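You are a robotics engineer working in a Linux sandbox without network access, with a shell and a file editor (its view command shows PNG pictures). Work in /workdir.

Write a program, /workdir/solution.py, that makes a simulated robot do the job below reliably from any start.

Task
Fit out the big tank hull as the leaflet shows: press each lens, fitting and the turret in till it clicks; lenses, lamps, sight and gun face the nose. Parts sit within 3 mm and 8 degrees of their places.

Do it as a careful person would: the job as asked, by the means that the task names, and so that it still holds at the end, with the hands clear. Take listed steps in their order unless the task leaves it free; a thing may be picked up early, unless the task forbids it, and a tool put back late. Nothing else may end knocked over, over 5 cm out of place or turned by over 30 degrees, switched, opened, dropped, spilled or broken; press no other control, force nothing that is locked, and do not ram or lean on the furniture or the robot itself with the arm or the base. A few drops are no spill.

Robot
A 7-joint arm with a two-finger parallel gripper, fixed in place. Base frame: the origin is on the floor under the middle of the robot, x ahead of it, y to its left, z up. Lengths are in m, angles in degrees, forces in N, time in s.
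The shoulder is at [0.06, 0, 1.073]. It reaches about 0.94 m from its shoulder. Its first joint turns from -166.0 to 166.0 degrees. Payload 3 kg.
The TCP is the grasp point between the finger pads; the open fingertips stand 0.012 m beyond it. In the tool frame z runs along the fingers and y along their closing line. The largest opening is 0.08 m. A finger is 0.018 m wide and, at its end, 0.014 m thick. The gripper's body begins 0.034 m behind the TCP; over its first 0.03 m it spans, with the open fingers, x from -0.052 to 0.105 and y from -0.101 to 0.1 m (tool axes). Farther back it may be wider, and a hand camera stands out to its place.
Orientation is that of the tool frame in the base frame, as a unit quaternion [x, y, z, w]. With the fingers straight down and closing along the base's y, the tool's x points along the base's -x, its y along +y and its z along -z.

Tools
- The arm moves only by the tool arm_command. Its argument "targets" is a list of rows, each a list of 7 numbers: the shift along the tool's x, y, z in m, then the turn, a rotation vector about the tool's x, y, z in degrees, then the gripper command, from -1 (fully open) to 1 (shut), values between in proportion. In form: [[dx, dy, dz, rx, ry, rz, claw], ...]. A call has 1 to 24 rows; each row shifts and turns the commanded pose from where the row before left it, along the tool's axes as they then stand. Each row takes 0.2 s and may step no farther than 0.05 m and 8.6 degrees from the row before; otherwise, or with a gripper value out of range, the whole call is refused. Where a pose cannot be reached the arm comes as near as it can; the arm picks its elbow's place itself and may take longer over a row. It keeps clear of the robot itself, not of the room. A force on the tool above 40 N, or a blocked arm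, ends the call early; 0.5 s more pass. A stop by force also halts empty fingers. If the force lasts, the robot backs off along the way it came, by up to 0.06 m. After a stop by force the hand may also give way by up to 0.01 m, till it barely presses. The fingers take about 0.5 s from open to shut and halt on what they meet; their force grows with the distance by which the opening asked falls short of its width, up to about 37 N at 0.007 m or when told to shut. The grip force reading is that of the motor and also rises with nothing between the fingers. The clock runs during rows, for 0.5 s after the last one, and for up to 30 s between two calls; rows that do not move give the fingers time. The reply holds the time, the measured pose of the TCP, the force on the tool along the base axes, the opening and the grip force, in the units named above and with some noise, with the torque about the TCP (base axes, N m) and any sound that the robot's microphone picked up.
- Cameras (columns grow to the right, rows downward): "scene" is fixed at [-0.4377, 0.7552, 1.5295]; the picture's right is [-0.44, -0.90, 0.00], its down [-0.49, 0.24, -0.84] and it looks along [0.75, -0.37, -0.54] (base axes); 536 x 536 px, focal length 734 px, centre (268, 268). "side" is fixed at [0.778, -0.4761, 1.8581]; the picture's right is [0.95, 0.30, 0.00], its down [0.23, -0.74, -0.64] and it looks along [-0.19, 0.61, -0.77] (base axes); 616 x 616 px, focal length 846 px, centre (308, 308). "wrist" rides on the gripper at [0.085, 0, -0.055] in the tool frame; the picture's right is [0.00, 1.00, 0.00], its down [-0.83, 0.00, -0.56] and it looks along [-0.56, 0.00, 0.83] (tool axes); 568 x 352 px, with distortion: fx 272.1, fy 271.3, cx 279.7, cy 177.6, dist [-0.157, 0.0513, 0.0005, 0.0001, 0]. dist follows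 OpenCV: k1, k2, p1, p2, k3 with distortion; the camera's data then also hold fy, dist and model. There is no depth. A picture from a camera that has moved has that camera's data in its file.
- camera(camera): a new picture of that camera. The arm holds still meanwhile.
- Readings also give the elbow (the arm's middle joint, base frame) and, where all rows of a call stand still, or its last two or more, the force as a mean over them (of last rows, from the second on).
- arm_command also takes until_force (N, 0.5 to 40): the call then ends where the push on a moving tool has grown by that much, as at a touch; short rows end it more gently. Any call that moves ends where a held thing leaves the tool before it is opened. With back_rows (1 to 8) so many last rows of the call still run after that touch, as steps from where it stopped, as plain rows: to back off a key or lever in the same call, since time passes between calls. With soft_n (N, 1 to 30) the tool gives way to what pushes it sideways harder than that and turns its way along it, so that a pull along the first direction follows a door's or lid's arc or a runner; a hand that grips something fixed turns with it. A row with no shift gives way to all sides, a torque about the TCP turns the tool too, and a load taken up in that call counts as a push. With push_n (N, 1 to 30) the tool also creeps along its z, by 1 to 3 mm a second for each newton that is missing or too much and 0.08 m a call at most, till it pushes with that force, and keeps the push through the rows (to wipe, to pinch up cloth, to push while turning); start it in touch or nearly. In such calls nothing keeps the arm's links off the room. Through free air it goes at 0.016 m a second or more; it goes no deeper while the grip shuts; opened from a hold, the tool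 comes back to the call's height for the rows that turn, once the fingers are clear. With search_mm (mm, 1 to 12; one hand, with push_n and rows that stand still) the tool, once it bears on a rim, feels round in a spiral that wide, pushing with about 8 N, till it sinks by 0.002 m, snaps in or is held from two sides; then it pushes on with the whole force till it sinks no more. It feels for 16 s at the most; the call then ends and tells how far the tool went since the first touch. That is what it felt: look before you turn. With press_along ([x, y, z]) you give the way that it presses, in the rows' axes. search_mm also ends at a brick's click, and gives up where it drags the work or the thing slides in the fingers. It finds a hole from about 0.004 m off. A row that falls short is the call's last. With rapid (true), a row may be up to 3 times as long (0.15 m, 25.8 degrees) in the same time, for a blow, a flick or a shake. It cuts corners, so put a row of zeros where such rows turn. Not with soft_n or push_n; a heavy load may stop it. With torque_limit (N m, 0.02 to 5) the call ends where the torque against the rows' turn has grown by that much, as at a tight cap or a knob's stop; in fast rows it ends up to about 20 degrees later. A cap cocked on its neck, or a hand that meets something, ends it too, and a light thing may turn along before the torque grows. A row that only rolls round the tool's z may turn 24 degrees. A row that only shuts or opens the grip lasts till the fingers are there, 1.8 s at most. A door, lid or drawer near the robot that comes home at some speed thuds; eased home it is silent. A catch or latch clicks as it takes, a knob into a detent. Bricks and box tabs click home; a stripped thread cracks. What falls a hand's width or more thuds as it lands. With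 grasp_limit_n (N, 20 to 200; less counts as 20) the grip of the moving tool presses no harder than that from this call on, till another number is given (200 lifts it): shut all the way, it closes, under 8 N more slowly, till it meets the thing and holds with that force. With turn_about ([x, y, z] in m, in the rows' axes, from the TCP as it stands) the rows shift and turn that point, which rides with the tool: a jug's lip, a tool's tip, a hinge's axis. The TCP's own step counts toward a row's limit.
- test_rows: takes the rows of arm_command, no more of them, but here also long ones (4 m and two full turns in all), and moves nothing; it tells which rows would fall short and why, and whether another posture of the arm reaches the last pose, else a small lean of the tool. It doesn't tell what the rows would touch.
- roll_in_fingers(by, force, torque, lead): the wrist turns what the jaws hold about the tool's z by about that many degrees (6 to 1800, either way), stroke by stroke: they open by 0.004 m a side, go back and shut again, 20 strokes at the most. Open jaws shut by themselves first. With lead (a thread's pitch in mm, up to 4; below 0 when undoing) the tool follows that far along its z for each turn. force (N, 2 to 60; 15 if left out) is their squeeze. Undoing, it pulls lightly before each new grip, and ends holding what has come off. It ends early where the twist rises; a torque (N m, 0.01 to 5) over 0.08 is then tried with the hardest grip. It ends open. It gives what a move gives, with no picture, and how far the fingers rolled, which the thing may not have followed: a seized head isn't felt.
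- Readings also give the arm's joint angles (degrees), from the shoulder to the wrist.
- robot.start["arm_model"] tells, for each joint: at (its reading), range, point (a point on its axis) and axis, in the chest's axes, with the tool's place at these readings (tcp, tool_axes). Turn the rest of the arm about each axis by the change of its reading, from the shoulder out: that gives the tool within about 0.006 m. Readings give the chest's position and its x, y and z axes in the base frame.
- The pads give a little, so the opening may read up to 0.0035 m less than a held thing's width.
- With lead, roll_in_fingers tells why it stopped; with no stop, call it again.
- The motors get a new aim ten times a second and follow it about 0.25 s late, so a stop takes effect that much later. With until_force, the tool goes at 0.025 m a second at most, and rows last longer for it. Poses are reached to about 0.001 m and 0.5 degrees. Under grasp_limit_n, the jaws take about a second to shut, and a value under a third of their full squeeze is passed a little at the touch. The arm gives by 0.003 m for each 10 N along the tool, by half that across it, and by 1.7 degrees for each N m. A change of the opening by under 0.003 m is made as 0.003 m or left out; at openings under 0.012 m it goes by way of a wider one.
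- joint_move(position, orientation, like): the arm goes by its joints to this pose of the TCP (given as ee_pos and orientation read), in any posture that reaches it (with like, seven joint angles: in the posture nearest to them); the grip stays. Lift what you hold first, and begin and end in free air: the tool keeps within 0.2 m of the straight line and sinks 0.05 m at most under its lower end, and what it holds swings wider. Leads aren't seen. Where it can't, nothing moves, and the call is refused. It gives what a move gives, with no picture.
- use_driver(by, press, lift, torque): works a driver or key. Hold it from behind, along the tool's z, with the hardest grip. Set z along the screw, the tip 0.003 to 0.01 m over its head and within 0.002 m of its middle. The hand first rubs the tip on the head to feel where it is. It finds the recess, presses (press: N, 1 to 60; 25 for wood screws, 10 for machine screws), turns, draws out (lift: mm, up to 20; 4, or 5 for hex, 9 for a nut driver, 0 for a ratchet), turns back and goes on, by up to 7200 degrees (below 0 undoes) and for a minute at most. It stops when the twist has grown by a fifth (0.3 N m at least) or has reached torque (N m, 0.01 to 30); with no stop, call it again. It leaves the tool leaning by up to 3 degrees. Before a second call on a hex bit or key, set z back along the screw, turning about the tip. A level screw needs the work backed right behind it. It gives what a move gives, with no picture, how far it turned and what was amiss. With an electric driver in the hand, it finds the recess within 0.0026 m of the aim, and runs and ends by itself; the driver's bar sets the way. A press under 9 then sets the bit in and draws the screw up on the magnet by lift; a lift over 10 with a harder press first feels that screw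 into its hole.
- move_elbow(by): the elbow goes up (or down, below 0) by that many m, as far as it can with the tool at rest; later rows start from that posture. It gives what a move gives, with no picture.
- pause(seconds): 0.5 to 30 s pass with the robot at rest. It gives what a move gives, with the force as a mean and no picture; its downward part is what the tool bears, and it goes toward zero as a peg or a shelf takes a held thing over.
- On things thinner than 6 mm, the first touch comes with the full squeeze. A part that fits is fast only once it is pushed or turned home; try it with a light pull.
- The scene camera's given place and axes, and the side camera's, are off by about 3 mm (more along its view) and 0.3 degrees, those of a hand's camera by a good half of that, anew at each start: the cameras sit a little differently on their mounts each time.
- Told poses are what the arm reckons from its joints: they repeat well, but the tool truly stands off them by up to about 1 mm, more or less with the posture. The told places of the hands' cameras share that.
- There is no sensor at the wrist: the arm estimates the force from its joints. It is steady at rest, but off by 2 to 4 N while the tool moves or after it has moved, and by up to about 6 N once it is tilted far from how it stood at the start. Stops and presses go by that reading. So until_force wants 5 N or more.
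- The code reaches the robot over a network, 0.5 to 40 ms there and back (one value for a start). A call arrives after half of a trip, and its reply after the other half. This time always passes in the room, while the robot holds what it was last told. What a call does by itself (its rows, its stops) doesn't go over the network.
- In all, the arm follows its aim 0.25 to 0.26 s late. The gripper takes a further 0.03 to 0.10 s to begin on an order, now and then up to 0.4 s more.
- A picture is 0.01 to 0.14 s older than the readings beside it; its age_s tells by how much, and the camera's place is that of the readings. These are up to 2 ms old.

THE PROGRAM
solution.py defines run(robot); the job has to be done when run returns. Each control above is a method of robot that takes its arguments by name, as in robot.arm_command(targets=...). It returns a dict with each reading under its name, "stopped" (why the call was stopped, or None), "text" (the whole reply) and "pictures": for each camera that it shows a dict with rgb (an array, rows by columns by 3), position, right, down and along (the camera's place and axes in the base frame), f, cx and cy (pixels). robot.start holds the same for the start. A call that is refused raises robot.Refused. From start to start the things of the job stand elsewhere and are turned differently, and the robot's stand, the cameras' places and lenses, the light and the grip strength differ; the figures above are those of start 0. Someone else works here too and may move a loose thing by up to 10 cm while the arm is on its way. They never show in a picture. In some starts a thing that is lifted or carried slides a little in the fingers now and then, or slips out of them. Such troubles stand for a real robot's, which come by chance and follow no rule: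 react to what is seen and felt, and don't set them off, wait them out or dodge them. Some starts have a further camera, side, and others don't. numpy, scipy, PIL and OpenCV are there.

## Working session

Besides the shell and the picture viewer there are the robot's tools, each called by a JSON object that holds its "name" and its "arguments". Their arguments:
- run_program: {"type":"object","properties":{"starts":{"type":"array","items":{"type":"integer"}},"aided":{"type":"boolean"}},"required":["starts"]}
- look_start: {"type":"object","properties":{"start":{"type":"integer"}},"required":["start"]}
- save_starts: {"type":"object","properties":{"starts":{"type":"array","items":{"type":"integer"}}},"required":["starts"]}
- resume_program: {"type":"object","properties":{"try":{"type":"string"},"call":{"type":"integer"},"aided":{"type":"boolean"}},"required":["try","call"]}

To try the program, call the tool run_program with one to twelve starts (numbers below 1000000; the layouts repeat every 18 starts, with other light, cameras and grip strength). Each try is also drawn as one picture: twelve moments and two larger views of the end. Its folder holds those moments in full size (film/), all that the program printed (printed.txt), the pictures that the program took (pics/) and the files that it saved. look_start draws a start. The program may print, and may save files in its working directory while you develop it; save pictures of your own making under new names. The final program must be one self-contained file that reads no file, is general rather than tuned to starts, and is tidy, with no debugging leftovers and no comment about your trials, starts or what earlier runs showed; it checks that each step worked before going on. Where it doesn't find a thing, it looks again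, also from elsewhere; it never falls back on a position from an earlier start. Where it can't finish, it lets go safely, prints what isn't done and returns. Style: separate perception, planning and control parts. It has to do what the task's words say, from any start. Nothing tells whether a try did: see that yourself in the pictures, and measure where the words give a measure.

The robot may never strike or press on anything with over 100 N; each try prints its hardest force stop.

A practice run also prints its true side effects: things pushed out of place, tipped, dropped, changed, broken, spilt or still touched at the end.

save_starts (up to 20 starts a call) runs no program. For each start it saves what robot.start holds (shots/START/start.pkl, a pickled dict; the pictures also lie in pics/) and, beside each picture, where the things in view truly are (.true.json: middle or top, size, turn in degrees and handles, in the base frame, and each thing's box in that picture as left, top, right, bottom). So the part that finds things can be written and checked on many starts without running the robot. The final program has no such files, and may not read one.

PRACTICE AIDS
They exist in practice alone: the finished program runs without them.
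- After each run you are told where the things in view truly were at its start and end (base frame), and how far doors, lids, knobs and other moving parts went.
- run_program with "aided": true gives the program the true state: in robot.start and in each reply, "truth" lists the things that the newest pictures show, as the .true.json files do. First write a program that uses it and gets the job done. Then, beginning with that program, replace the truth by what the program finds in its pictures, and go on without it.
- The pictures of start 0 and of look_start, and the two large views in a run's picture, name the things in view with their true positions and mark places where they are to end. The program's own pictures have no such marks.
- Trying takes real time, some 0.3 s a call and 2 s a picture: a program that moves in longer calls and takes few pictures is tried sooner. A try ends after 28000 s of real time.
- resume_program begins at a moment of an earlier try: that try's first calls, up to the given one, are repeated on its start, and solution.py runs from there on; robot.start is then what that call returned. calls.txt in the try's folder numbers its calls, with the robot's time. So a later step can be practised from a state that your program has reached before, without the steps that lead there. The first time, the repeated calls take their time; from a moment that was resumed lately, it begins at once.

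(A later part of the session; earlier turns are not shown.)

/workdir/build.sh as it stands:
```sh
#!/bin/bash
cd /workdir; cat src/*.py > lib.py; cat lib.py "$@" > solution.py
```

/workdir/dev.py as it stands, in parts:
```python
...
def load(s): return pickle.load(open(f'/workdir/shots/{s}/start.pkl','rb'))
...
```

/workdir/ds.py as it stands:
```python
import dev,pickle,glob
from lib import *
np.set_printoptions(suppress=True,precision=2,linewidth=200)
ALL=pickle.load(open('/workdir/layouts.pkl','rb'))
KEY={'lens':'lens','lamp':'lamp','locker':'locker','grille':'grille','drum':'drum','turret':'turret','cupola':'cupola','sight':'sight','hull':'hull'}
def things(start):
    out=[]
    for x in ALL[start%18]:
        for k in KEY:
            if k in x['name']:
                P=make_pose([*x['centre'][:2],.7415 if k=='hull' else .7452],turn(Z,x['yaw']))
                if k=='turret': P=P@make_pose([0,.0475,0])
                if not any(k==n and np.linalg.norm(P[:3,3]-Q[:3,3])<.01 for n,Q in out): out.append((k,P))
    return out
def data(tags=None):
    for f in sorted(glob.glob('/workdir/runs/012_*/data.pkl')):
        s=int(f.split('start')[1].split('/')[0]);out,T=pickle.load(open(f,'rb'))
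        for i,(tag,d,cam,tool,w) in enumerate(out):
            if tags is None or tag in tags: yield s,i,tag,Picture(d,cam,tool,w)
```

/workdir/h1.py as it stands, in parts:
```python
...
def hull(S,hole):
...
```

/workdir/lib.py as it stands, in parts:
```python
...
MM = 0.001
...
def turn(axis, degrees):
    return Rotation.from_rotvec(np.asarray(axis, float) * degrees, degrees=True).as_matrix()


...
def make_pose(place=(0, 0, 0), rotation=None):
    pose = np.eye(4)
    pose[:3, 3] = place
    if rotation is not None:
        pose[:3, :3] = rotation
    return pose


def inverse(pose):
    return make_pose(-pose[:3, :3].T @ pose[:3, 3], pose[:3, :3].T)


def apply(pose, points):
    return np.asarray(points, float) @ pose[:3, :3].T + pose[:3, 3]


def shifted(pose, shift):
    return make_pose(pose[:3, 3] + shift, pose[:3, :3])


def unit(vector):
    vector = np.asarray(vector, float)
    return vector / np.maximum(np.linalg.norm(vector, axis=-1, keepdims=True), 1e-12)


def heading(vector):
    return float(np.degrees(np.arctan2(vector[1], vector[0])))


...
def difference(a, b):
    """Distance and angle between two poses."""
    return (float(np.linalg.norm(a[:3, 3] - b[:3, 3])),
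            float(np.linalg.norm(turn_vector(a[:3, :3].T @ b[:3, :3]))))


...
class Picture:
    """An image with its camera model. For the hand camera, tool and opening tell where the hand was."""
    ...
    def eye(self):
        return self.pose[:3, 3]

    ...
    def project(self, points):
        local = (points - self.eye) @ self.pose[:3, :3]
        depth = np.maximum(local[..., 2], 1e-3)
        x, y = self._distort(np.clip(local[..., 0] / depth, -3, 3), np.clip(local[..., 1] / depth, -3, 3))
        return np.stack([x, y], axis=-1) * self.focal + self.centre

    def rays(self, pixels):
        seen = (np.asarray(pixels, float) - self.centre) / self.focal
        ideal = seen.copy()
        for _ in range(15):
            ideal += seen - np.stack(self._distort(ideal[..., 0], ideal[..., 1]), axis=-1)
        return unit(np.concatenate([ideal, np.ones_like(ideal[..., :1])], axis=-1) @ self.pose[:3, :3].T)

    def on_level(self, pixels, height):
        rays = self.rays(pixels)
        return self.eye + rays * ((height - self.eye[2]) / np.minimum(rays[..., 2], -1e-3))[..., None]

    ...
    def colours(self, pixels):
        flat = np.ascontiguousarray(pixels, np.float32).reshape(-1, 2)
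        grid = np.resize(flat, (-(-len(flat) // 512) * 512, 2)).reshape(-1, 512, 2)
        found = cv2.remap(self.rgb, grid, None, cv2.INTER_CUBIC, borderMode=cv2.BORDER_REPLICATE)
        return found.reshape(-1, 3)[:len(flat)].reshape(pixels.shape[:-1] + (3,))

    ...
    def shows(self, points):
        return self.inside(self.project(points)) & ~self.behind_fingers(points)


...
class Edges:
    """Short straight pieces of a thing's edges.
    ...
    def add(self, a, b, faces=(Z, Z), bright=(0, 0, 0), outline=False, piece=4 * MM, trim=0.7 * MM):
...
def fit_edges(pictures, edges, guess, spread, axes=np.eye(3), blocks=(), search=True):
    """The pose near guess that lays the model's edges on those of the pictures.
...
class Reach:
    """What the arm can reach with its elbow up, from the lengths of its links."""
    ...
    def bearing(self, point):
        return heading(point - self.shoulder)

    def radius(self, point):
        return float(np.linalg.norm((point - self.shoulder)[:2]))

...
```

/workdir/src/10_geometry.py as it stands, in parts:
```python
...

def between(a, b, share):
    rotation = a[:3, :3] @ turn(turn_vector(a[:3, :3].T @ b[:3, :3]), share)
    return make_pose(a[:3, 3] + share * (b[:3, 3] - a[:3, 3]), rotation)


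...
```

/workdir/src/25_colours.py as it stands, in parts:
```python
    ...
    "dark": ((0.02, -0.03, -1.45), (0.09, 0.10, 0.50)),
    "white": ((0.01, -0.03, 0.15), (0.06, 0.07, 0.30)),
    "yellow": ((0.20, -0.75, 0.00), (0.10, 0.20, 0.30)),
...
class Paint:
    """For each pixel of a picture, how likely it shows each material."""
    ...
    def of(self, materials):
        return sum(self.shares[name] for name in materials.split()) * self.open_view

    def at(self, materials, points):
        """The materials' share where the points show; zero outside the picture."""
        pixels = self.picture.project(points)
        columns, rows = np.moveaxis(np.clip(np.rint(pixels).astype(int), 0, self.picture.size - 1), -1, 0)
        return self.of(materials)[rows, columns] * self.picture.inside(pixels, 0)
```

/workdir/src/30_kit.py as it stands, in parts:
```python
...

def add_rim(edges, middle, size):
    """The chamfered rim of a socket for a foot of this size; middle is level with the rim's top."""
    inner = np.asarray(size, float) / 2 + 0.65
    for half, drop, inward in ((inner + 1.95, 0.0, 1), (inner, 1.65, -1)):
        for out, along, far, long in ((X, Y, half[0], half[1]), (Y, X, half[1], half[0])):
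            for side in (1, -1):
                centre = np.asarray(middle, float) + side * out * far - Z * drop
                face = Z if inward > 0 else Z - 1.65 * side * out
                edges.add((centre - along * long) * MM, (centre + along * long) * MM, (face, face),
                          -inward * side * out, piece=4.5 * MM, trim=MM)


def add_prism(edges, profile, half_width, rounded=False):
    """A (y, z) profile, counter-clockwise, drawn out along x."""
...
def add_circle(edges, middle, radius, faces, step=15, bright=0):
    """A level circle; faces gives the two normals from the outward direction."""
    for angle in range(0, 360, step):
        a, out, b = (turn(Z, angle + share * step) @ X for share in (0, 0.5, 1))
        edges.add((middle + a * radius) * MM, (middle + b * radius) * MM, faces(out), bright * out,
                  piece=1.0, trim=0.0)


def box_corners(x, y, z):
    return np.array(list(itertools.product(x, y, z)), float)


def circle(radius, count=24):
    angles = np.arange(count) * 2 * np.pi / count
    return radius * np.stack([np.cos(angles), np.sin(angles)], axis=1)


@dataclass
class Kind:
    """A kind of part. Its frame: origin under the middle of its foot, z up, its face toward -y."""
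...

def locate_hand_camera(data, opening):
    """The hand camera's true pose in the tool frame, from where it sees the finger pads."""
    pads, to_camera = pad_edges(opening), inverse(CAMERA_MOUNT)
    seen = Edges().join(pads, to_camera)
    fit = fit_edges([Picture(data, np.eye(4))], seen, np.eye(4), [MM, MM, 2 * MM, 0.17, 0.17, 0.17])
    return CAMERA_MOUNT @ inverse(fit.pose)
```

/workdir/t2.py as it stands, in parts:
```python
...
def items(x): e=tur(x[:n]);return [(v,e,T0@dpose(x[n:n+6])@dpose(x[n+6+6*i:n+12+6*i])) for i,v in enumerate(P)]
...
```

View /workdir/v/a.png

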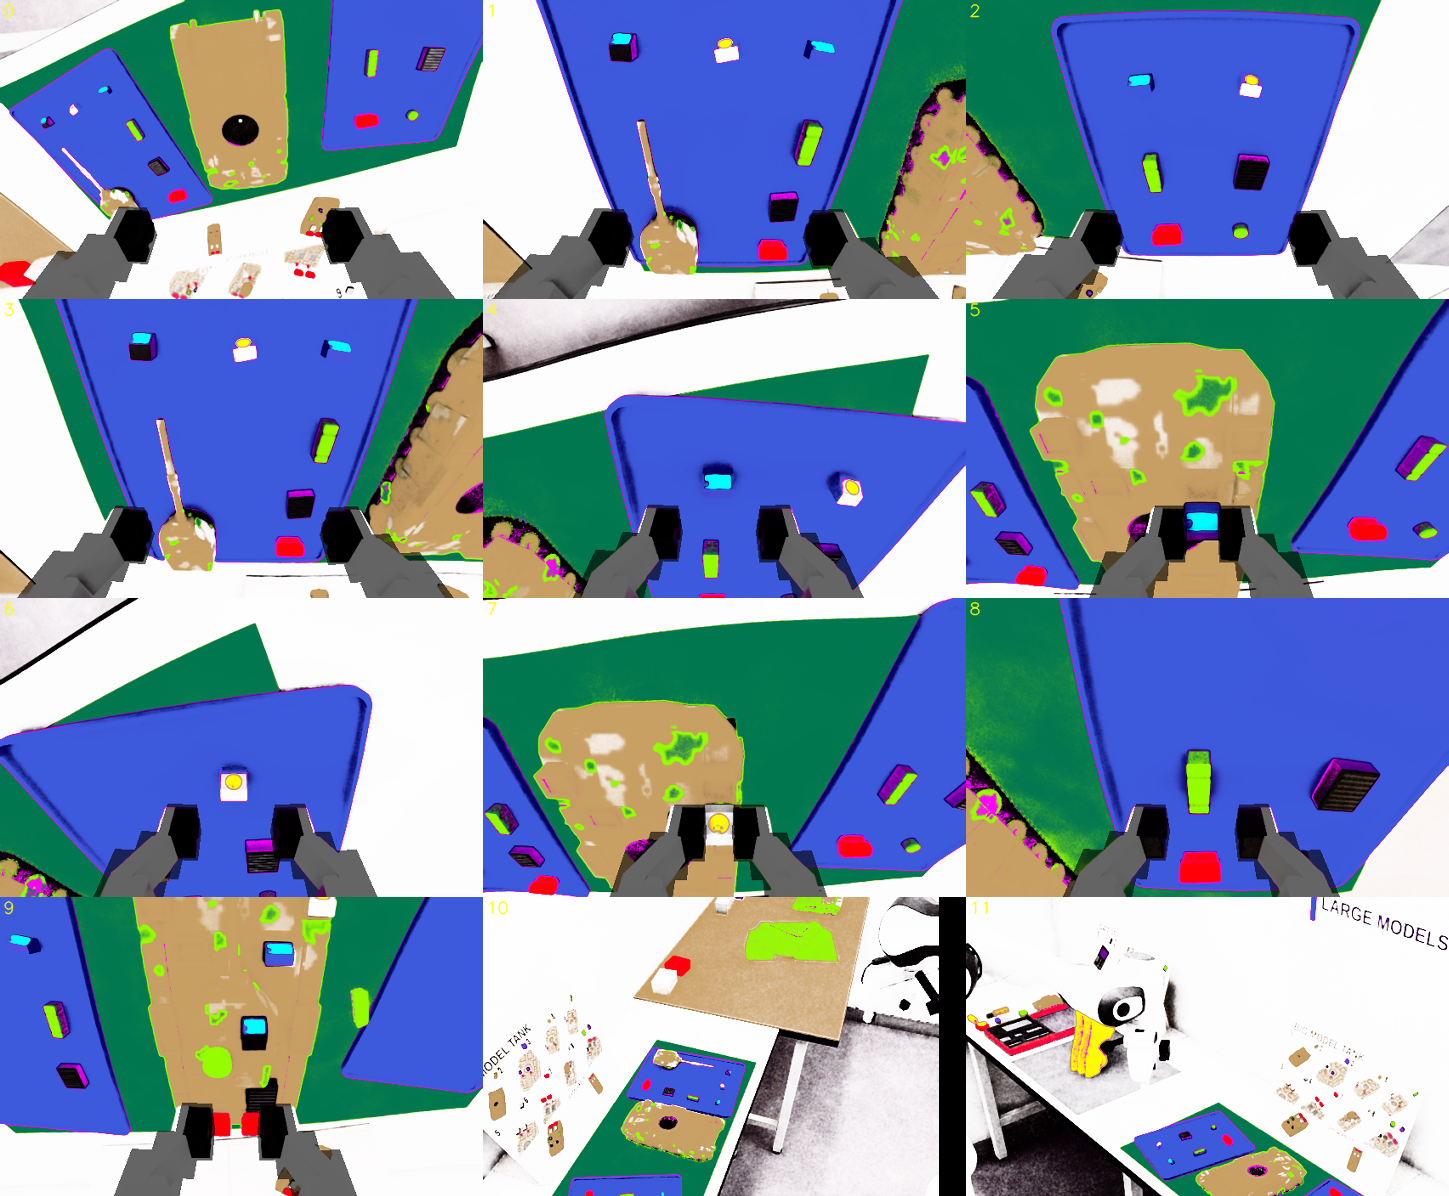

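```bash
cd /workdir && python - <<'EOF'
s=open('src/25_colours.py').read()
s=s.replace('''    "white": (''','''    "shade": ((-0.12, 0.22, -1.40), (0.12, 0.15, 0.35)),
    "white": (''')
s+='''

class Patch:
    """A square of the picture round a point, coarsely sampled, on which painted models are tried out."""

    CELLS, SLACK, MARK_WEIGHT = 36, 8, 2.0

    def __init__(self, paint, kind, point):
        self.picture, self.kind = paint.picture, kind
        around = point + kind.radius * np.concatenate([np.eye(3), -np.eye(3)])
        self.middle = self.picture.project(point)
        self.cell = 2.7 * np.linalg.norm(self.picture.project(around) - self.middle, axis=1).max() / self.CELLS
        side = self.CELLS + 2 * self.SLACK
        warp = np.column_stack([self.cell * np.eye(2), self.middle - self.cell * (side - 1) / 2])

        def sample(image):
            soft = cv2.GaussianBlur(image, (0, 0), 0.4 * self.cell) if self.cell > 1.5 else image
            return cv2.warpAffine(soft, warp, (side, side), flags=cv2.INTER_LINEAR | cv2.WARP_INVERSE_MAP)

        own = sample(paint.of(kind.own))
        mark = sample(paint.of(kind.mark[0])) if kind.mark else np.zeros_like(own)
        self.gains = np.dstack([own + 0.6 * sample(paint.of(kind.maybe)), mark])
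        self.costs = np.dstack([sample(paint.open_view), np.maximum(own, sample(paint.of("dark shade"))), mark])

    def _draw(self, pose, shapes):
        mask = np.zeros((2 * self.CELLS, 2 * self.CELLS), np.uint8)
        for corners in shapes:
            cells = (self.picture.project(apply(pose, corners)) - self.middle) / self.cell
            cv2.fillConvexPoly(mask, cv2.convexHull(np.rint(16 * (2 * cells + self.CELLS - 0.5)).astype(np.int32)),
                               255, shift=4)
        return cv2.resize(mask, None, fx=0.5, fy=0.5, interpolation=cv2.INTER_AREA).astype(np.float32) / 255

    def overlaps(self, pose):
        """How well the posed model covers its materials (0 to 1), for each shift in cells."""
        body, mark = self._draw(pose, self.kind.solids), self._draw(pose, [])
        if self.kind.mark:
            corners = apply(pose, self.kind.mark[1])
            if np.cross(corners[1] - corners[0], corners[2] - corners[1]) @ (self.picture.eye - corners[0]) > 0:
                mark = np.minimum(self._draw(pose, [self.kind.mark[1]]), body)
        near = cv2.dilate(body, np.ones((9, 9)))
        plain, marked = body - mark, self.MARK_WEIGHT * mark
        gain = cv2.matchTemplate(self.gains, np.dstack([plain, marked]), cv2.TM_CCORR)
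        cost = cv2.matchTemplate(self.costs, np.dstack([plain + marked, near - body, self.MARK_WEIGHT * near - marked]),
                                 cv2.TM_CCORR)
        return gain / np.maximum(cost, 0.6 * (plain + marked).sum() + 1e-6)

    def best_shift(self, pose):
        """The best overlap, and the pose shifted to it on its level."""
        overlaps = self.overlaps(pose)
        row, column = np.unravel_index(overlaps.argmax(), overlaps.shape)
        centre = apply(pose, self.kind.centre)
        pixel = self.picture.project(centre) + self.cell * (np.array([column, row]) - self.SLACK)
        return float(overlaps.max()), shifted(pose, self.picture.on_level(pixel, centre[2]) - centre)


def overlap(paint, kind, pose):
    patch = Patch(paint, kind, apply(pose, kind.centre))
    return float(patch.overlaps(pose)[Patch.SLACK, Patch.SLACK])
'''
s=s.replace('''        return sum(self.shares[name] for name in materials.split()) * self.open_view''','''        return sum((self.shares[name] for name in materials.split()), np.float32(0)) * self.open_view''')
open('src/25_colours.py','w').write(s)

s=open('src/30_kit.py').read()
head=s[:s.index('@dataclass\nclass Kind')]
tail=s[s.index('def locate_hand_camera'):]
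hand=head[:head.index('def add_rim')]
rest=head[head.index('def add_rim'):]
new=hand+tail+'\n\n'+rest+'''@dataclass(eq=False)
class Kind:
    """A kind of thing. Its frame: origin under the middle of its foot, z up, its face or nose toward -y."""
    name: str
    edges: Edges
    solids: list            # corners of its convex pieces, the main one first
    turns: tuple            # turns about z that leave it the same
    own: str                # materials that give it away
    maybe: str              # materials that it may also show, by shade or mirroring
    mark: tuple = None      # a material and the corners of its patch, counter-clockwise

    def __post_init__(self):
        self.corners = np.concatenate(self.solids)
        self.size = np.ptp(self.solids[0], axis=0)
        self.centre = (self.corners.min(axis=0) + self.corners.max(axis=0)) / 2
        self.radius = float(np.linalg.norm(self.corners - self.centre, axis=1).max())


def block_kind(name, half_x, half_y, height, own, maybe, slope=None, face=None):
    """A block. slope: the height at which its sloping face begins and the y at which it ends; face: what is on it."""
    front = [(slope[1], height), (-half_y, slope[0])] if slope else [(-half_y, height)]
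    edges = add_prism(Edges(), [(-half_y, 1.0), (half_y, 1.0), (half_y, height)] + front, half_x)
    corners = [(x, y, z) for x in (-half_x, half_x) for y, z in [(-half_y, 0), (half_y, 0), (half_y, height)] + front]
    mark = None
    if slope:
        upper, lower = (np.array([0.0, y, z]) for y, z in front)
        outline = circle(4.1, 12) if face == "yellow" else np.array([(-1, -1), (1, -1), (1, 1), (-1, 1)]) * [half_x - 0.8, 3.7]
        mark = (face, ((upper + lower) / 2 + outline @ np.stack([X, unit(upper - lower)])) * MM)
    return Kind(name, edges, [np.array(corners) * MM], (0,) if slope else (0, 180), own, maybe, mark)


def drum_kind():
    profile = circle(8.45) + [0, 12.7]
    edges = add_prism(Edges(), profile, 15.05, rounded=True)
    for side in (1, -1):
        face = side * Y - 0.3 * Z
        edges.add(np.array([-13, 7 * side, 1]) * MM, np.array([13, 7 * side, 1]) * MM, (face, face))
    corners = [(x, y, z) for x in (-15, 15) for y, z in profile] + list(box_corners((-13, 13), (-7, 7), (0,)))
    return Kind("drum", edges, [np.array(corners) * MM], (0, 180), "red", "other shade")


def cupola_kind():
    edges = Edges()
    add_circle(edges, Z * 0.3, 9.55, lambda out: (out, -Z))
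    add_circle(edges, Z * 9.7, 9.55, lambda out: (out, out))
    add_circle(edges, Z * 12.0, 8.7, lambda out: (Z, Z))
    for angle in range(0, 360, 15):
        out = turn(Z, angle) @ X * 9.55
        edges.add(out * MM, (out + Z * 9.7) * MM, (turn(Z, 7.5) @ out, turn(Z, -7.5) @ out), outline=True)
    corners = [(x, y, z) for z in (0, 12) for x, y in circle(9.5)]
    return Kind("cupola", edges, [np.array(corners) * MM], tuple(range(0, 360, 15)), "olive", "dark shade other")


SIGHT_RIM = np.array([-11.05, -9.55, 40.1])
CUPOLA_PEG = np.array([11.05, 14.55, 36.6])
GUN_HEIGHT, GUN_RADIUS, GUN_TIP = 26.8, 3.2, -141.5


def turret_kind():
    def ring(points, z):
        return np.array([(x, y, z) for x, y in points] + [(-x, y, z) for x, y in points[::-1]]) * MM
    roof = ring([(10.1, -29.1), (25.0, -14.4), (26.0, 13.6), (21.3, 41.2)], 36.6)
    skirt = ring([(10.2, -32.5), (26.9, -15.8), (28.2, 14.8), (23.6, 42.4)], 17.5)
    edges = Edges()
    for i in range(8):
        j = (i + 1) % 8
        wall = np.cross(skirt[j] - skirt[i], roof[i] - skirt[i])
        edges.add(roof[i], roof[j], (Z, wall))
        if i != 7:
            edges.add(skirt[i], skirt[j], (wall, wall))
    add_rim(edges, SIGHT_RIM, (14, 16))
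    mantlet = np.array([(8.05, -31.7, 32.2), (8.05, -38.75, 32.2), (-8.05, -38.75, 32.2), (-8.05, -31.7, 32.2)]) * MM
    for a, b in zip(mantlet, mantlet[1:]):
        edges.add(a, b)
    for angle in range(0, 360, 20):
        out = turn(Y, angle) @ X
        for start, end in ((-43, -77), (-105, -135)):
            edges.add((out * GUN_RADIUS + [0, start, GUN_HEIGHT]) * MM, (out * GUN_RADIUS + [0, end, GUN_HEIGHT]) * MM,
                      (turn(Y, -10) @ out, turn(Y, 10) @ out), outline=True, piece=6 * MM)
    foot = np.array([(x, y, 0.0) for x, y in circle(25.0)]) * MM
    gun = np.array([(x, y, GUN_HEIGHT + z) for y in (-30, GUN_TIP) for x, z in circle(GUN_RADIUS + 0.3, 8)]) * MM
    return Kind("turret", edges, [np.concatenate([roof, skirt, foot]), gun], (0,), "tan", "white olive mat dark shade other")


KINDS = {kind.name: kind for kind in (
    block_kind("lens", 8.0, 5.5, 14.0, "navy foil", "tray shade dark other", (6.5, -1.05), "foil"),
    block_kind("lamp", 7.0, 6.05, 15.2, "white yellow", "tray navy mat olive tan dark shade other", (6.4, -1.8), "yellow"),
    block_kind("locker", 6.05, 18.1, 13.9, "olive", "dark shade other"),
    block_kind("grille", 13.1, 16.1, 12.0, "dark shade", "white other"),
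    drum_kind(),
    turret_kind(),
    cupola_kind(),
    block_kind("sight", 7.05, 8.0, 15.0, "dark shade foil", "navy other", (7.2, -3.45), "foil"))}

# For each pair of the hull's sockets: x, y, height of the rim's top, size of the foot that it takes.
HULL_SOCKETS = {"lens": (26.0, -57.0, 55.6, (16, 11)),
                "lamp": (46.05, -85.05, 55.0, (14, 12.3)),
                "locker": (50.4, -0.95, 55.6, (12.2, 36.2)),
                "grille": (22.0, 59.05, 55.3, (26.1, 32.1)),
                "drum": (21.0, 104.05, 47.7, (26, 13.9))}
TURRET_HOLE = np.array([0.0, -8.6, 50.7])


def hull_kind():
    edges = Edges()
    for x, y, top, size in HULL_SOCKETS.values():
        for side in (1, -1):
            add_rim(edges, (side * x, y, top), size)
    add_circle(edges, TURRET_HOLE, 26.05, lambda out: (Z, Z), step=12, bright=1)
    profile = [(-85, 0), (-122, 26), (-94, 52), (114, 50), (118, 26), (85, 0)]
    corners = np.array([(x, y, z) for x in (-58, 58) for y, z in profile]) * MM
    hole = (TURRET_HOLE + np.pad(circle(26.0), ((0, 0), (0, 1)))) * MM
    return Kind("hull", edges, [corners], (0,), "tan", "white olive dark shade other red foil navy", ("dark", hole))


HULL = hull_kind()
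'''
open('src/30_kit.py','w').write(new)
EOF
cat > src/40_find.py <<'EOF'


# ======================================================================== perception: finding things

USUAL_MAT_HEIGHT = 0.7415       # a first guess; the hull's picture tells the true height
TRAY_FLOOR = 3.7 * MM


@dataclass(eq=False)
class Thing:
    kind: Kind
    pose: np.ndarray
    merit: float = 1.0

    @property
    def place(self):
        return self.pose[:3, 3]


def level_grid(centre, half, step, height):
    ticks = np.arange(-half, half + step / 2, step)
    x, y = np.meshgrid(ticks + centre[0], ticks + centre[1])
    return np.stack([x, y, np.full_like(x, height)], axis=-1)


def find_work_area(pictures, reach):
    """The middle of the green mat with its blue trays, or None."""
    grid = level_grid(reach.shoulder, 1.1, 0.01, USUAL_MAT_HEIGHT)
    best_area, best = 60, None
    for paint in map(Paint, pictures):
        mat, tray = paint.at("mat", grid) > 0.5, paint.at("tray", grid) > 0.5
        count, labels = cv2.connectedComponents(cv2.dilate((mat | tray).astype(np.uint8), np.ones((5, 5))))
        for label in range(1, count):
            region = labels == label
            area, middle = min((mat & region).sum(), (tray & region).sum()), grid[region].mean(axis=0)
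            if area > best_area and 0.3 < reach.radius(middle) < 0.95:
                best_area, best = area, middle
    return best


def find_mat_back(paints, hull, reach):
    """A point on the mat's far edge, behind which the leaflet stands, and the direction away from the robot."""
    grid = level_grid(hull.place, 0.5, 0.004, hull.place[2])
    mat = np.max([paint.at("mat", grid) for paint in paints], axis=0) > 0.5
    points = grid[cv2.morphologyEx(mat.astype(np.uint8), cv2.MORPH_OPEN, np.ones((3, 3))) > 0]
    points = np.concatenate([points, apply(hull.pose, HULL.corners * [1, 0.8, 0])])
    ways = [turn(Z, reach.bearing(hull.place) + angle) @ X for angle in range(-50, 51)]
    outward = min(ways, key=lambda way: np.ptp(np.percentile(points @ way, [0.3, 99.7])))
    return hull.place + outward * np.percentile((points - hull.place) @ outward, 99.7), outward


def blobs(paint, kind, height):
    """Points, at the kind's middle height, where its materials make a patch of a fitting size."""
    picture = paint.picture
    mask = cv2.morphologyEx((paint.of(kind.own) > 0.5).astype(np.uint8), cv2.MORPH_CLOSE, np.ones((3, 3)))
    _, _, stats, middles = cv2.connectedComponentsWithStats(mask)
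    for area, middle in zip(stats[1:, cv2.CC_STAT_AREA], middles[1:]):
        if area >= 8 and picture.rays(middle)[2] < -0.35:
            point = picture.on_level(middle, height + kind.centre[2])
            scale = picture.focal[0] / np.linalg.norm(point - picture.eye)
            if 0.08 < area / (scale ** 2 * np.prod(np.sort(kind.size)[1:])) < 3.0:
                yield middle


def search_outline(paint, kind, pixel, height, rests=(np.eye(4),)):
    """Poses, best first, that lay the kind's outline on the patch at this pixel."""
    period = 360 // len(kind.turns)
    tried = []
    for rest in rests:
        point = paint.picture.on_level(pixel, height + apply(rest, kind.centre)[2])
        patch = Patch(paint, kind, point)
        for yaw in range(0, period if rest[2, 2] > 0.99 else 360, 10):
            pose = make_pose(rotation=turn(Z, yaw)) @ rest
            tried.append(patch.best_shift(shifted(pose, point - apply(pose, kind.centre))))
    return sorted(tried, key=lambda entry: -entry[0])


def polish_outline(paint, kind, pose):
    patch = Patch(paint, kind, apply(pose, kind.centre))
    pivot = make_pose(apply(pose, kind.centre))
    return max((patch.best_shift(pivot @ make_pose(rotation=turn(Z, angle)) @ inverse(pivot) @ pose)
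                for angle in (-6, -3, 0, 3, 6)), key=lambda entry: entry[0])[1]


def floor_height(paint, kind, pixel, mat_height):
    """The height of the tray or mat that surrounds the patch at this pixel, or None."""
    around = paint.picture.on_level(pixel, mat_height + kind.centre[2])
    around = around + np.pad(circle(1.15 * kind.radius + 3 * MM), ((0, 0), (0, 1)))
    tray, mat = paint.at("tray", around).mean(), paint.at("mat", around).mean()
    if tray + mat < 0.3:
        return None
    return mat_height + (TRAY_FLOOR if tray > 0.6 * mat else 0.0)


def find_parts(paint, kinds, mat_height):
    """The loose parts that the picture shows on the trays and the mat."""
    found = []
    for kind in kinds:
        for pixel in blobs(paint, kind, mat_height):
            height = floor_height(paint, kind, pixel, mat_height)
            if height is None:
                continue
            score, pose = search_outline(paint, kind, pixel, height)[0]
            if score > 0.45:
                fit = fit_edges([paint.picture], kind.edges, polish_outline(paint, kind, pose),
                                [1.5 * MM, 1.5 * MM, 0.1 * MM, 0, 0, 4 if len(kind.turns) < 3 else 0])
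                part = Thing(kind, fit.pose, overlap(paint, kind, fit.pose))
                part.support=fit.support
                found.append(part)
    kept = []
    for part in sorted(found, key=lambda part: -part.merit):
        if all(np.linalg.norm(part.place - other.place) > 12 * MM for other in kept):
            kept.append(part)
    return kept


def find_hull(paint, mat_height):
    best = None
    for pixel in blobs(paint, HULL, mat_height):
        if floor_height(paint, HULL, pixel, mat_height) is None:
            continue
        score, pose = search_outline(paint, HULL, pixel, mat_height)[0]
        if score < 0.45:
            continue
        for reverse in (0, 180):
            guess = pose @ make_pose(rotation=turn(Z, reverse))
            guess = polish_outline(paint, HULL, polish_outline(paint, HULL, guess))
            fit = fit_edges([paint.picture], HULL.edges, guess, [4 * MM, 4 * MM, 3 * MM, 0, 0, 2])
            print('   ',round(score,2),reverse,round(overlap(paint,HULL,guess),2),np.round(difference(guess,fit.pose),4),round(fit.support,2),fit.pieces)
            if fit.pieces > 60 and (best is None or fit.support > best.merit):
                best = Thing(HULL, fit.pose, fit.support)
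    return best
EOF
./build.sh && cat > t3.py <<'EOF'
from ds import *
import time
for s,i,tag,p in data(['survey']):
    t=time.time();q=Paint(p);h=find_hull(q,.7415);H=[P for k,P in things(s) if k=='hull'][0]
    r=Reach(dev.load(s));b,o=find_mat_back([q],h,r)
    print(s,(h.place-H[:3,3])*1e3,round(difference(h.pose,H)[1],1),'back %.3f dir %.0f'%((b-h.place)@o,heading(o)),'%.1fs'%(time.time()-t))
E=[]
for s in range(58):
    d=dev.load(s);r=Reach(d);H=[P for k,P in things(s) if k=='hull'][0]
    c=find_work_area([Picture(d['pictures']['scene'])],r);E.append(-1 if c is None else np.linalg.norm(c-H[:3,3]))
print(np.array(E))
EOF
python t3.py
```

```text
    0.73 0 0.76 [0.01 3.42] 0.94 386
    0.73 180 0.73 [0.   0.43] 0.41 398
    0.56 0 0.55 [0.01 1.3 ] 0.29 170
    0.56 180 0.54 [0.   2.29] 0.3 150
18 [-0.38 -1.33  0.42] 0.4 back 0.208 dir 44 0.5s
    0.71 0 0.77 [0.01 2.01] 0.82 398
    0.71 180 0.74 [0.  0.9] 0.37 386
    0.59 0 0.65 [0.   0.53] 0.18 158
    0.59 180 0.57 [0.  1.2] 0.27 174
19 [1.72 0.93 0.81] 0.0 back 0.187 dir 45 0.5s
    0.74 0 0.76 [0.01 0.03] 0.9 386
    0.74 180 0.74 [0.01 0.42] 0.35 398
20 [-0.5  -1.75  1.03] 0.0 back 0.163 dir 89 0.3s
    0.74 0 0.76 [0.01 0.2 ] 0.87 386
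    0.74 180 0.73 [0.01 0.18] 0.36 398
    0.59 0 0.48 [0.01 1.35] 0.25 166
    0.59 180 0.55 [0.01 0.63] 0.18 125
21 [-1.17 -0.6   1.  ] 0.2 back 0.178 dir 45 0.5s
    0.71 0 0.77 [0.01 1.47] 0.88 398
    0.71 180 0.75 [0.01 1.18] 0.35 386
22 [0.31 1.22 0.04] 0.5 back 0.180 dir 44 0.3s
    0.73 0 0.76 [0.   0.85] 0.93 386
    0.73 180 0.73 [0.01 0.94] 0.4 398
23 [-0.73 -0.84  0.71] 0.1 back 0.179 dir 67 0.3s
    0.76 0 0.77 [0.   0.42] 0.89 386
    0.76 180 0.73 [0.01 0.99] 0.32 398
    0.64 0 0.69 [0.   0.15] 0.07 87
    0.64 180 0.64 [0.   0.22] 0.0 68
24 [-0.39 -0.26  1.05] 0.6 back 0.180 dir -0 0.5s
    0.72 0 0.76 [0.   1.81] 0.83 386
    0.72 180 0.72 [0.01 0.94] 0.35 398
    0.54 0 0.52 [0.   2.32] 0.29 86
    0.54 180 0.54 [0.01 0.13] 0.26 157
25 [-1.35  0.19  1.65] 0.2 back 0.161 dir 31 0.5s
    0.72 0 0.76 [0.   0.57] 0.93 386
    0.72 180 0.74 [0.   0.65] 0.43 398
26 [-1.35 -0.56 -0.01] 0.6 back 0.184 dir 45 0.3s
    0.73 0 0.74 [0.01 2.23] 0.81 386
    0.73 180 0.72 [0.01 1.27] 0.29 398
    0.6 0 0.7 [0.01 0.01] 0.13 94
    0.6 180 0.69 [0.01 0.65] 0.27 86
27 [-0.53 -1.15  1.11] 0.2 back 0.184 dir 71 0.4s
    0.73 0 0.77 [0.   1.51] 0.9 398
    0.73 180 0.71 [0.01 0.79] 0.36 386
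    0.56 0 0.59 [0.   2.54] 0.16 132
    0.56 180 0.59 [0.01 1.56] 0.17 150
28 [0.85 0.92 0.63] 0.5 back 0.161 dir 26 0.5s
    0.72 0 0.78 [0.01 1.56] 0.85 398
    0.72 180 0.75 [0.   1.46] 0.34 386
33 [0.49 0.26 1.16] 0.6 back 0.197 dir 43 0.3s
[0.03 0.03 0.03 0.03 0.02 0.04 0.02 0.04 0.02 0.02 0.04 0.04 0.03 0.01 0.01 0.05 0.02 0.01 0.07 0.04 0.02 0.02 0.01 0.04 0.01 0.04 0.02 0.02 0.07 0.04 0.04 0.01 0.02 0.04 0.03 0.02 0.03 0.04 0.01
 0.02 0.01 0.04 0.02 0.05 0.02 0.02 0.04 0.04 0.03 0.01 0.01 0.03 0.02 0.01 0.04 0.04 0.01 0.02]
```

```bash
cd /workdir && python - <<'EOF'
s=open('src/40_find.py').read()
a=s.index("    points = np.concatenate([points, apply(hull.pose");b=s.index("def blobs")
s=s[:a]+'''    points = np.concatenate([points, apply(hull.pose, HULL.corners * [1, 1, 0])]) - hull.place
    ways = np.array([turn(Z, reach.bearing(hull.place) + angle) @ X for angle in range(-50, 51)])
    depths = points @ ways.T
    edges = np.percentile(depths, 99.8, axis=0)
    best = np.argmax((depths > edges - 0.012).sum(axis=0))
    return hull.place + edges[best] * ways[best], ways[best]


'''+s[b:]
s=s.replace("""            print('   ',round(score,2),reverse,round(overlap(paint,HULL,guess),2),np.round(difference(guess,fit.pose),4),round(fit.support,2),fit.pieces)\n""","")
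open('src/40_find.py','w').write(s)
EOF
./build.sh && cat > t4.py <<'EOF'
from ds import *
import time,collections
for s,i,tag,p in data(['survey']):
    q=Paint(p);h=find_hull(q,.7415);r=Reach(dev.load(s));b,o=find_mat_back([q],h,r);print(s,'%.3f %.0f'%((b-h.place)@o,heading(o)),end='; ')
R=collections.defaultdict(list);t0=time.time();n=0
for s,i,tag,p in data(['tray','near','survey']):
    q=Paint(p);F=find_parts(q,KINDS.values(),.7415);T=things(s);n+=1
    for k,P in T:
        if k=='hull' or (k=='turret' and s==19): continue
        m=[f for f in F if np.linalg.norm(f.place-P[:3,3])<.012]
        vis=p.shows(apply(P,KINDS[k].corners)).all()
        if not vis:
            for f in m: F.remove(f)
            if m and m[0].kind.name!=k: print('cut-wrong',s,i,k,m[0].kind.name,round(m[0].merit,2))
            continue
        if not m: print('MISS',s,i,tag,k);continue
        f=m[0];F.remove(f)
        if f.kind.name!=k: print('WRONG',s,i,tag,k,f.kind.name,round(f.merit,2),round(f.support,2));continue
        a=min(difference(f.pose,P@make_pose(rotation=turn(Z,t)))[1] for t in f.kind.turns)
        R[k,tag].append((f.merit,f.support,np.linalg.norm((f.place-P[:3,3])[:2])*1e3,a))
    for f in F:
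        if not(s==19 and f.kind.name=='turret'): print('FALSE',s,i,tag,f.kind.name,round(f.merit,2),round(f.support,2),p.project(f.place).round())
for k,v in sorted(R.items()): v=np.array(v);print(k,len(v),'min',v.min(0)[:2],'med',np.median(v,0),'max',v.max(0)[2:])
print((time.time()-t0)/n)
EOF
python t4.py | cut -c1-170 | tail -70
```

```text
FALSE 28 4 near lens 0.61 0.29 [134. 106.]
FALSE 28 4 near lens 0.61 0.29 [451.  25.]
FALSE 28 4 near lens 0.57 0.39 [254. 161.]
FALSE 28 4 near sight 0.54 0.75 [ 14. 138.]
FALSE 28 4 near lens 0.52 0.43 [351. 211.]
FALSE 33 0 survey lens 0.62 0.62 [ 34. 122.]
FALSE 33 0 survey lamp 0.62 0.65 [190.  50.]
FALSE 33 0 survey lens 0.6 0.04 [488.  60.]
FALSE 33 0 survey lens 0.59 0.17 [188. 134.]
FALSE 33 0 survey lens 0.57 0.13 [212. 178.]
FALSE 33 0 survey grille 0.52 0.62 [155. 224.]
FALSE 33 0 survey lamp 0.48 0.5 [301.  26.]
FALSE 33 2 tray lamp 0.66 0.59 [250. 186.]
FALSE 33 2 tray lamp 0.64 0.33 [222. 193.]
FALSE 33 2 tray lens 0.6 0.5 [363. 225.]
FALSE 33 2 tray lens 0.6 0.53 [199. 226.]
FALSE 33 2 tray lens 0.59 0.25 [181. 155.]
FALSE 33 2 tray lamp 0.59 0.24 [218. 110.]
FALSE 33 2 tray lens 0.56 0.37 [552. 219.]
FALSE 33 2 tray lens 0.54 0.0 [324. 135.]
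FALSE 33 2 tray lens 0.52 0.33 [391. 107.]
FALSE 33 2 tray lens 0.52 0.34 [160.  46.]
FALSE 33 2 tray lens 0.51 0.29 [401.   2.]
FALSE 33 2 tray lens 0.49 0.32 [404.  32.]
MISS 33 3 near turret
FALSE 33 3 near turret 0.66 0.43 [226. 272.]
FALSE 33 3 near lens 0.63 0.44 [158. 231.]
FALSE 33 3 near lamp 0.61 0.46 [205. 198.]
FALSE 33 3 near lens 0.61 0.19 [462.  17.]
FALSE 33 3 near lens 0.6 0.3 [424. 156.]
FALSE 33 3 near lens 0.6 0.29 [120. 106.]
FALSE 33 3 near lens 0.6 0.03 [353. 201.]
FALSE 33 3 near lens 0.6 0.08 [243. 223.]
FALSE 33 3 near lens 0.54 0.0 [345. 136.]
FALSE 33 3 near lens 0.52 0.5 [380. 290.]
FALSE 33 3 near sight 0.52 0.47 [227. 247.]
FALSE 33 3 near grille 0.49 0.5 [236. 256.]
FALSE 33 4 tray lens 0.5 0.42 [169.  48.]
FALSE 33 5 near lamp 0.68 0.0 [126. 261.]
FALSE 33 5 near lens 0.61 0.32 [129.  94.]
FALSE 33 5 near lens 0.6 0.0 [309. 160.]
FALSE 33 5 near lens 0.59 0.25 [442.  33.]
FALSE 33 6 near lens 0.61 0.25 [111.  20.]
FALSE 33 6 near lens 0.61 0.43 [145. 153.]
FALSE 33 6 near lens 0.41 0.29 [458.  22.]
('cupola', 'near') 24 min [0.5  0.68] med [0.64 0.8  0.66 3.5 ] max [1.52 6.  ]
('cupola', 'survey') 12 min [0.46 0.76] med [0.5  0.81 1.06 3.5 ] max [2.46 6.  ]
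('cupola', 'tray') 12 min [0.57 0.78] med [0.59 0.84 0.67 4.  ] max [1.28 7.  ]
('drum', 'near') 33 min [0.83 0.77] med [0.87 0.9  0.97 0.84] max [3.86 2.6 ]
('drum', 'survey') 24 min [0.82 0.77] med [0.84 0.84 1.28 0.84] max [2.49 2.23]
('drum', 'tray') 21 min [0.75 0.75] med [0.86 0.82 1.01 0.63] max [2.04 1.75]
('grille', 'near') 21 min [0.79 0.8 ] med [0.82 0.97 0.85 0.62] max [1.53 1.03]
('grille', 'survey') 22 min [0.64 0.78] med [0.71 0.95 1.04 0.59] max [2.55 5.81]
('grille', 'tray') 18 min [0.8  0.83] med [0.82 0.96 0.71 0.46] max [1.49 1.04]
('lamp', 'near') 18 min [0.76 0.77] med [0.77 0.92 0.52 0.28] max [1.36 0.77]
('lamp', 'survey') 12 min [0.7  0.38] med [ 0.76  0.46 10.37 86.56] max [11.94 99.56]
('lamp', 'tray') 14 min [0.74 0.77] med [0.76 0.83 0.56 0.39] max [1.11 1.54]
('lens', 'near') 18 min [0.71 0.78] med [0.71 0.87 0.58 0.76] max [1.27 2.17]
('lens', 'survey') 17 min [0.67 0.85] med [0.69 0.97 0.71 0.43] max [1.04 1.42]
('lens', 'tray') 18 min [0.66 0.83] med [0.67 0.91 0.68 0.83] max [1.25 2.48]
('locker', 'near') 18 min [0.63 0.89] med [0.68 0.96 0.83 0.28] max [1.56 0.95]
('locker', 'survey') 22 min [0.56 0.93] med [0.59 0.96 0.93 0.3 ] max [2.34 1.93]
('locker', 'tray') 18 min [0.68 0.93] med [0.7  0.98 0.69 0.22] max [1.46 0.68]
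('sight', 'near') 6 min [0.72 0.84] med [0.74 0.85 0.4  0.1 ] max [0.94 0.43]
('sight', 'survey') 9 min [0.57 0.91] med [0.62 0.97 1.19 0.92] max [1.46 3.12]
('sight', 'tray') 1 min [0.74 0.86] med [0.74 0.86 0.58 0.21] max [0.58 0.21]
('turret', 'near') 1 min [0.68 0.53] med [ 0.68  0.53 10.92  0.31] max [10.92  0.31]
('turret', 'survey') 2 min [0.68 0.51] med [  0.69   0.52   9.62 160.36] max [  9.62 164.24]
('turret', 'tray') 5 min [0.65 0.37] med [0.67 0.78 1.07 0.14] max [ 10.41 165.89]
1.8054712916177416
```

```bash
cd /workdir && python - <<'EOF'
s=open('src/25_colours.py').read()
s=s[:s.index('class Patch')]+'''class Patch:
    """A square of the picture round a point, coarsely sampled, on which a painted model is tried out."""

    SLACK, MARK_WEIGHT = 10, 2.0

    def __init__(self, paint, kind, point):
        self.picture, self.kind = paint.picture, kind
        self.cells = int(2.3 * kind.radius / kind.grain) + 8
        self.middle = self.picture.project(point)
        around = self.picture.project(point + kind.grain * np.concatenate([np.eye(3), -np.eye(3)]))
        self.cell = np.linalg.norm(around - self.middle, axis=1).max()
        side = self.cells + 2 * self.SLACK
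        warp = np.column_stack([self.cell * np.eye(2), self.middle - self.cell * (side - 1) / 2])

        def sample(image):
            soft = cv2.GaussianBlur(image, (0, 0), 0.4 * self.cell) if self.cell > 1.5 else image
            return cv2.warpAffine(soft, warp, (side, side), flags=cv2.INTER_LINEAR | cv2.WARP_INVERSE_MAP)

        own, maybe, seen = sample(paint.of(kind.own)), sample(paint.of(kind.maybe)), sample(paint.open_view)
        mark = sample(paint.of(kind.mark[0])) if kind.mark else np.zeros_like(own)
        self.gains = np.dstack([own + 0.1 * maybe, mark])
        self.costs = np.dstack([seen - 0.8 * maybe, seen, np.maximum(own, sample(paint.of("dark shade"))), mark])

    def _draw(self, pose, shapes):
        mask = np.zeros((2 * self.cells, 2 * self.cells), np.uint8)
        for corners in shapes:
            cells = (self.picture.project(apply(pose, corners)) - self.middle) / self.cell
            outline = cv2.convexHull(np.rint(16 * (2 * cells + self.cells - 0.5)).astype(np.int32))
            cv2.fillConvexPoly(mask, outline, 255, shift=4)
        return cv2.resize(mask, None, fx=0.5, fy=0.5, interpolation=cv2.INTER_AREA).astype(np.float32) / 255

    def overlaps(self, pose):
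        """How well the posed model covers its materials, and nothing else (0 to 1), for each shift in cells."""
        body, mark = self._draw(pose, self.kind.solids), self._draw(pose, [])
        if self.kind.mark:
            corners = apply(pose, self.kind.mark[1])
            if np.cross(corners[1] - corners[0], corners[2] - corners[1]) @ (self.picture.eye - corners[0]) > 0:
                mark = np.minimum(self._draw(pose, [self.kind.mark[1]]), body)
        near = cv2.dilate(body, np.ones((11, 11)))
        plain, marked = body - mark, self.MARK_WEIGHT * mark
        ring, unmarked = near - cv2.dilate(body, np.ones((2, 2))), self.MARK_WEIGHT * near - marked
        gain = cv2.matchTemplate(self.gains, np.dstack([plain, marked]), cv2.TM_CCORR)
        cost = cv2.matchTemplate(self.costs, np.dstack([plain, marked, ring, unmarked]), cv2.TM_CCORR)
        return gain / np.maximum(cost, 0.5 * (plain + marked).sum() + 1e-6)

    def best_shift(self, pose):
        """The best overlap, and the pose shifted to it on its level."""
        overlaps = self.overlaps(pose)
        row, column = np.unravel_index(overlaps.argmax(), overlaps.shape)
        centre = apply(pose, self.kind.centre)
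        pixel = self.picture.project(centre) + self.cell * (np.array([column, row]) - self.SLACK)
        return float(overlaps.max()), shifted(pose, self.picture.on_level(pixel, centre[2]) - centre)


def overlap(paint, kind, pose):
    """How well the kind, at this pose, matches the picture's colours."""
    near = slice(Patch.SLACK - 1, Patch.SLACK + 2)
    return float(Patch(paint, kind, apply(pose, kind.centre)).overlaps(pose)[near, near].max())
'''
open('src/25_colours.py','w').write(s)
s=open('src/30_kit.py').read()
s=s.replace('''        self.centre = (self.corners.min(axis=0) + self.corners.max(axis=0)) / 2
''','''        self.centre = self.solids[0].min(axis=0) + self.size / 2
        self.grain = float(self.size.min()) / 12
''')
open('src/30_kit.py','w').write(s)
s=open('src/40_find.py').read()
s=s[:s.index('def search_outline')]+'''def search_outline(paint, kind, pixel, height, rests):
    """A few unlike poses, best first, that lay the kind's outline on the patch at this pixel."""
    tried = []
    for rest in rests:
        point = paint.picture.on_level(pixel, height + apply(rest, kind.centre)[2])
        patch = Patch(paint, kind, point)
        for yaw in range(0, 360 // len(kind.turns) if is_upright(rest) else 360, 10):
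            pose = make_pose(rotation=turn(Z, yaw)) @ rest
            tried.append(patch.best_shift(shifted(pose, point - apply(pose, kind.centre))))
    tried.sort(key=lambda entry: -entry[0])
    poses = []
    for score, pose in tried:
        if score > max(0.4, 0.8 * tried[0][0]) and all(kind.angle(pose, other) > 25 for other in poses):
            poses.append(pose)
    return poses[:4]


def polish_outline(paint, kind, pose):
    pivot = make_pose(apply(pose, kind.centre))
    patch = Patch(paint, kind, pivot[:3, 3])
    return max((patch.best_shift(pivot @ make_pose(rotation=turn(Z, angle)) @ inverse(pivot) @ pose)
                for angle in (-6, -3, 0, 3, 6)), key=lambda entry: entry[0])[1]


def settle(paint, kind, guess, spread):
    """The thing near guess, fitted by its edges and judged by edges and colours."""
    spread = np.array(spread, float)
    if len(kind.turns) > 2 and is_upright(guess):
        spread[5] = 0.0
    fit = fit_edges([paint.picture], kind.edges, guess, spread)
    return Thing(kind, fit.pose, fit.support * overlap(paint, kind, fit.pose) * min(1.0, fit.pieces / 12))


def floor_height(paint, kind, pixel, mat_height):
    """The height of the tray or mat that surrounds the patch at this pixel, or None."""
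    around = paint.picture.on_level(pixel, mat_height + kind.centre[2])
    around = around + np.pad(circle(0.6 * np.linalg.norm(kind.size) + 3 * MM), ((0, 0), (0, 1)))
    tray, mat = paint.at("tray", around).mean(), paint.at("mat", around).mean()
    if tray + mat < 0.3:
        return None
    return mat_height + (TRAY_FLOOR if tray > 0.6 * mat else 0.0)


def find_parts(paint, kinds, mat_height):
    """The loose parts that the picture shows on the trays and the mat."""
    found = []
    for kind in kinds:
        for pixel in blobs(paint, kind, mat_height):
            height = floor_height(paint, kind, pixel, mat_height)
            for pose in search_outline(paint, kind, pixel, height, [np.eye(4)]) if height else []:
                spread = [1.5 * kind.grain, 1.5 * kind.grain, 0.1 * MM, 0, 0, 4]
                found.append(settle(paint, kind, polish_outline(paint, kind, pose), spread))
    kept = []
    for part in sorted(found, key=lambda part: -part.merit):
        if part.merit > 0.25 and not any(other.covers(part.middle) for other in kept):
            kept.append(part)
    return kept


def find_hull(paint, mat_height):
    found = []
    for pixel in blobs(paint, HULL, mat_height):
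        if floor_height(paint, HULL, pixel, mat_height) is None:
            continue
        for pose in search_outline(paint, HULL, pixel, mat_height, [np.eye(4)])[:1]:
            for reverse in (0, 180):
                guess = pose @ make_pose(rotation=turn(Z, reverse))
                guess = polish_outline(paint, HULL, polish_outline(paint, HULL, guess))
                fit = fit_edges([paint.picture], HULL.edges, guess, [4 * MM, 4 * MM, 3 * MM, 0, 0, 2])
                if fit.pieces > 150 and fit.support > 0.6:
                    found.append(Thing(HULL, fit.pose, fit.support))
    return max(found, key=lambda hull: hull.merit, default=None)
'''
s=s.replace('''        return self.pose[:3, 3]
''','''        return self.pose[:3, 3]

    @property
    def middle(self):
        return apply(self.pose, self.kind.centre)

    def covers(self, point, margin=5 * MM):
        local = apply(inverse(self.pose), point)
        return any(np.all(local > solid.min(axis=0) - margin) and np.all(local < solid.max(axis=0) + margin)
                   for solid in self.kind.solids)
''')
open('src/40_find.py','w').write(s)
s=open('src/30_kit.py').read()
s=s.replace('''axis=1).max())


def block_kind''','''axis=1).max())

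    def angle(self, a, b):
        """The angle between two poses of this kind, given its symmetry."""
        return min(difference(a @ make_pose(rotation=turn(Z, angle)), b)[1] for angle in self.turns)


def block_kind''')
open('src/30_kit.py','w').write(s)
s=open('src/10_geometry.py').read()
s=s.replace('''def between(''','''def is_upright(pose):
    return pose[2, 2] > 0.98


def between(''')
open('src/10_geometry.py','w').write(s)
EOF
sed -i 's/,round(f.support,2)//g; s/f.merit,f.support,/f.merit,f.merit,/' t4.py; ./build.sh; python t4.py | cut -c1-200 > t4.txt; head -1 t4.txt; grep -c FALSE t4.txt; grep FALSE t4.txt | sort -k6 -r | head -12; grep -v FALSE t4.txt | tail -n +2
```

```text
18 0.208 45; 19 0.187 45; 20 0.161 90; 21 0.178 45; 22 0.181 45; 23 0.142 90; 24 0.180 -0; 25 0.133 45; 26 0.185 46; 27 0.156 90; 28 0.125 45; 33 0.198 44; FALSE 18 0 survey lamp 0.51 [266. 223.]
169
18 0.208 45; 19 0.187 45; 20 0.161 90; 21 0.178 45; 22 0.181 45; 23 0.142 90; 24 0.180 -0; 25 0.133 45; 26 0.185 46; 27 0.156 90; 28 0.125 45; 33 0.198 44; FALSE 18 0 survey lamp 0.51 [266. 223.]
FALSE 21 0 survey lamp 0.59 [ 65. 138.]
FALSE 26 0 survey lamp 0.55 [248. 221.]
FALSE 20 2 tray lens 0.55 [  6. 210.]
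FALSE 22 2 tray sight 0.53 [  5. 259.]
FALSE 21 0 survey lamp 0.52 [272. 227.]
FALSE 24 0 survey turret 0.52 [132. 229.]
FALSE 24 2 tray lens 0.49 [559. 236.]
FALSE 25 0 survey lamp 0.49 [21. 11.]
FALSE 25 3 near turret 0.47 [ 26. 238.]
FALSE 28 0 survey lamp 0.46 [172.  82.]
FALSE 19 7 near lens 0.46 [117.  87.]
WRONG 21 0 survey lamp lens 0.32
cut-wrong 23 0 grille sight 0.43
MISS 25 0 survey turret
MISS 27 6 near turret
MISS 28 0 survey lamp
MISS 28 0 survey turret
('cupola', 'near') 24 min [0.33 0.33] med [0.48 0.48 0.69 3.  ] max [1.74 7.  ]
('cupola', 'survey') 12 min [0.31 0.31] med [0.4  0.4  1.03 4.  ] max [3.14 7.  ]
('cupola', 'tray') 12 min [0.41 0.41] med [0.48 0.48 0.71 5.  ] max [1.34 7.  ]
('drum', 'near') 33 min [0.66 0.66] med [0.83 0.83 0.97 0.66] max [3.24 2.56]
('drum', 'survey') 24 min [0.71 0.71] med [0.75 0.75 1.26 1.07] max [2.48 3.21]
('drum', 'tray') 21 min [0.66 0.66] med [0.75 0.75 1.01 0.63] max [2.1  1.77]
('grille', 'near') 21 min [0.73 0.73] med [0.81 0.81 0.83 0.58] max [1.53 1.44]
('grille', 'survey') 22 min [0.58 0.58] med [0.7  0.7  1.03 0.48] max [2.56 2.45]
('grille', 'tray') 18 min [0.73 0.73] med [0.82 0.82 0.71 0.41] max [1.49 1.74]
('lamp', 'near') 18 min [0.69 0.69] med [0.77 0.77 0.52 0.56] max [1.38 2.08]
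('lamp', 'survey') 14 min [0.39 0.39] med [ 0.52  0.52  6.37 85.66] max [ 11.95 124.4 ]
('lamp', 'tray') 14 min [0.45 0.45] med [0.69 0.69 0.73 1.18] max [1.94 7.04]
('lens', 'near') 18 min [0.6 0.6] med [0.67 0.67 0.59 0.71] max [1.27 2.17]
('lens', 'survey') 17 min [0.62 0.62] med [0.73 0.73 0.73 0.59] max [1.   1.54]
('lens', 'tray') 18 min [0.54 0.54] med [0.66 0.66 0.66 0.7 ] max [1.25 2.41]
('locker', 'near') 18 min [0.62 0.62] med [0.7  0.7  0.81 0.28] max [1.56 0.95]
('locker', 'survey') 24 min [0.51 0.51] med [0.58 0.58 0.96 0.46] max [2.34 2.01]
('locker', 'tray') 18 min [0.7 0.7] med [0.75 0.75 0.7  0.23] max [1.4  0.71]
('sight', 'near') 6 min [0.62 0.62] med [0.63 0.63 0.46 0.2 ] max [0.94 2.17]
('sight', 'survey') 9 min [0.51 0.51] med [0.6  0.6  1.19 1.56] max [1.46 5.67]
('sight', 'tray') 1 min [0.62 0.62] med [0.62 0.62 0.58 0.18] max [0.58 0.18]
('turret', 'near') 4 min [0.66 0.66] med [0.69 0.69 1.37 0.17] max [1.71 0.36]
('turret', 'survey') 2 min [0.7 0.7] med [0.72 0.72 0.84 0.2 ] max [0.87 0.22]
('turret', 'tray') 5 min [0.65 0.65] med [0.67 0.67 1.07 0.14] max [1.41 0.15]
2.99970719549391
```

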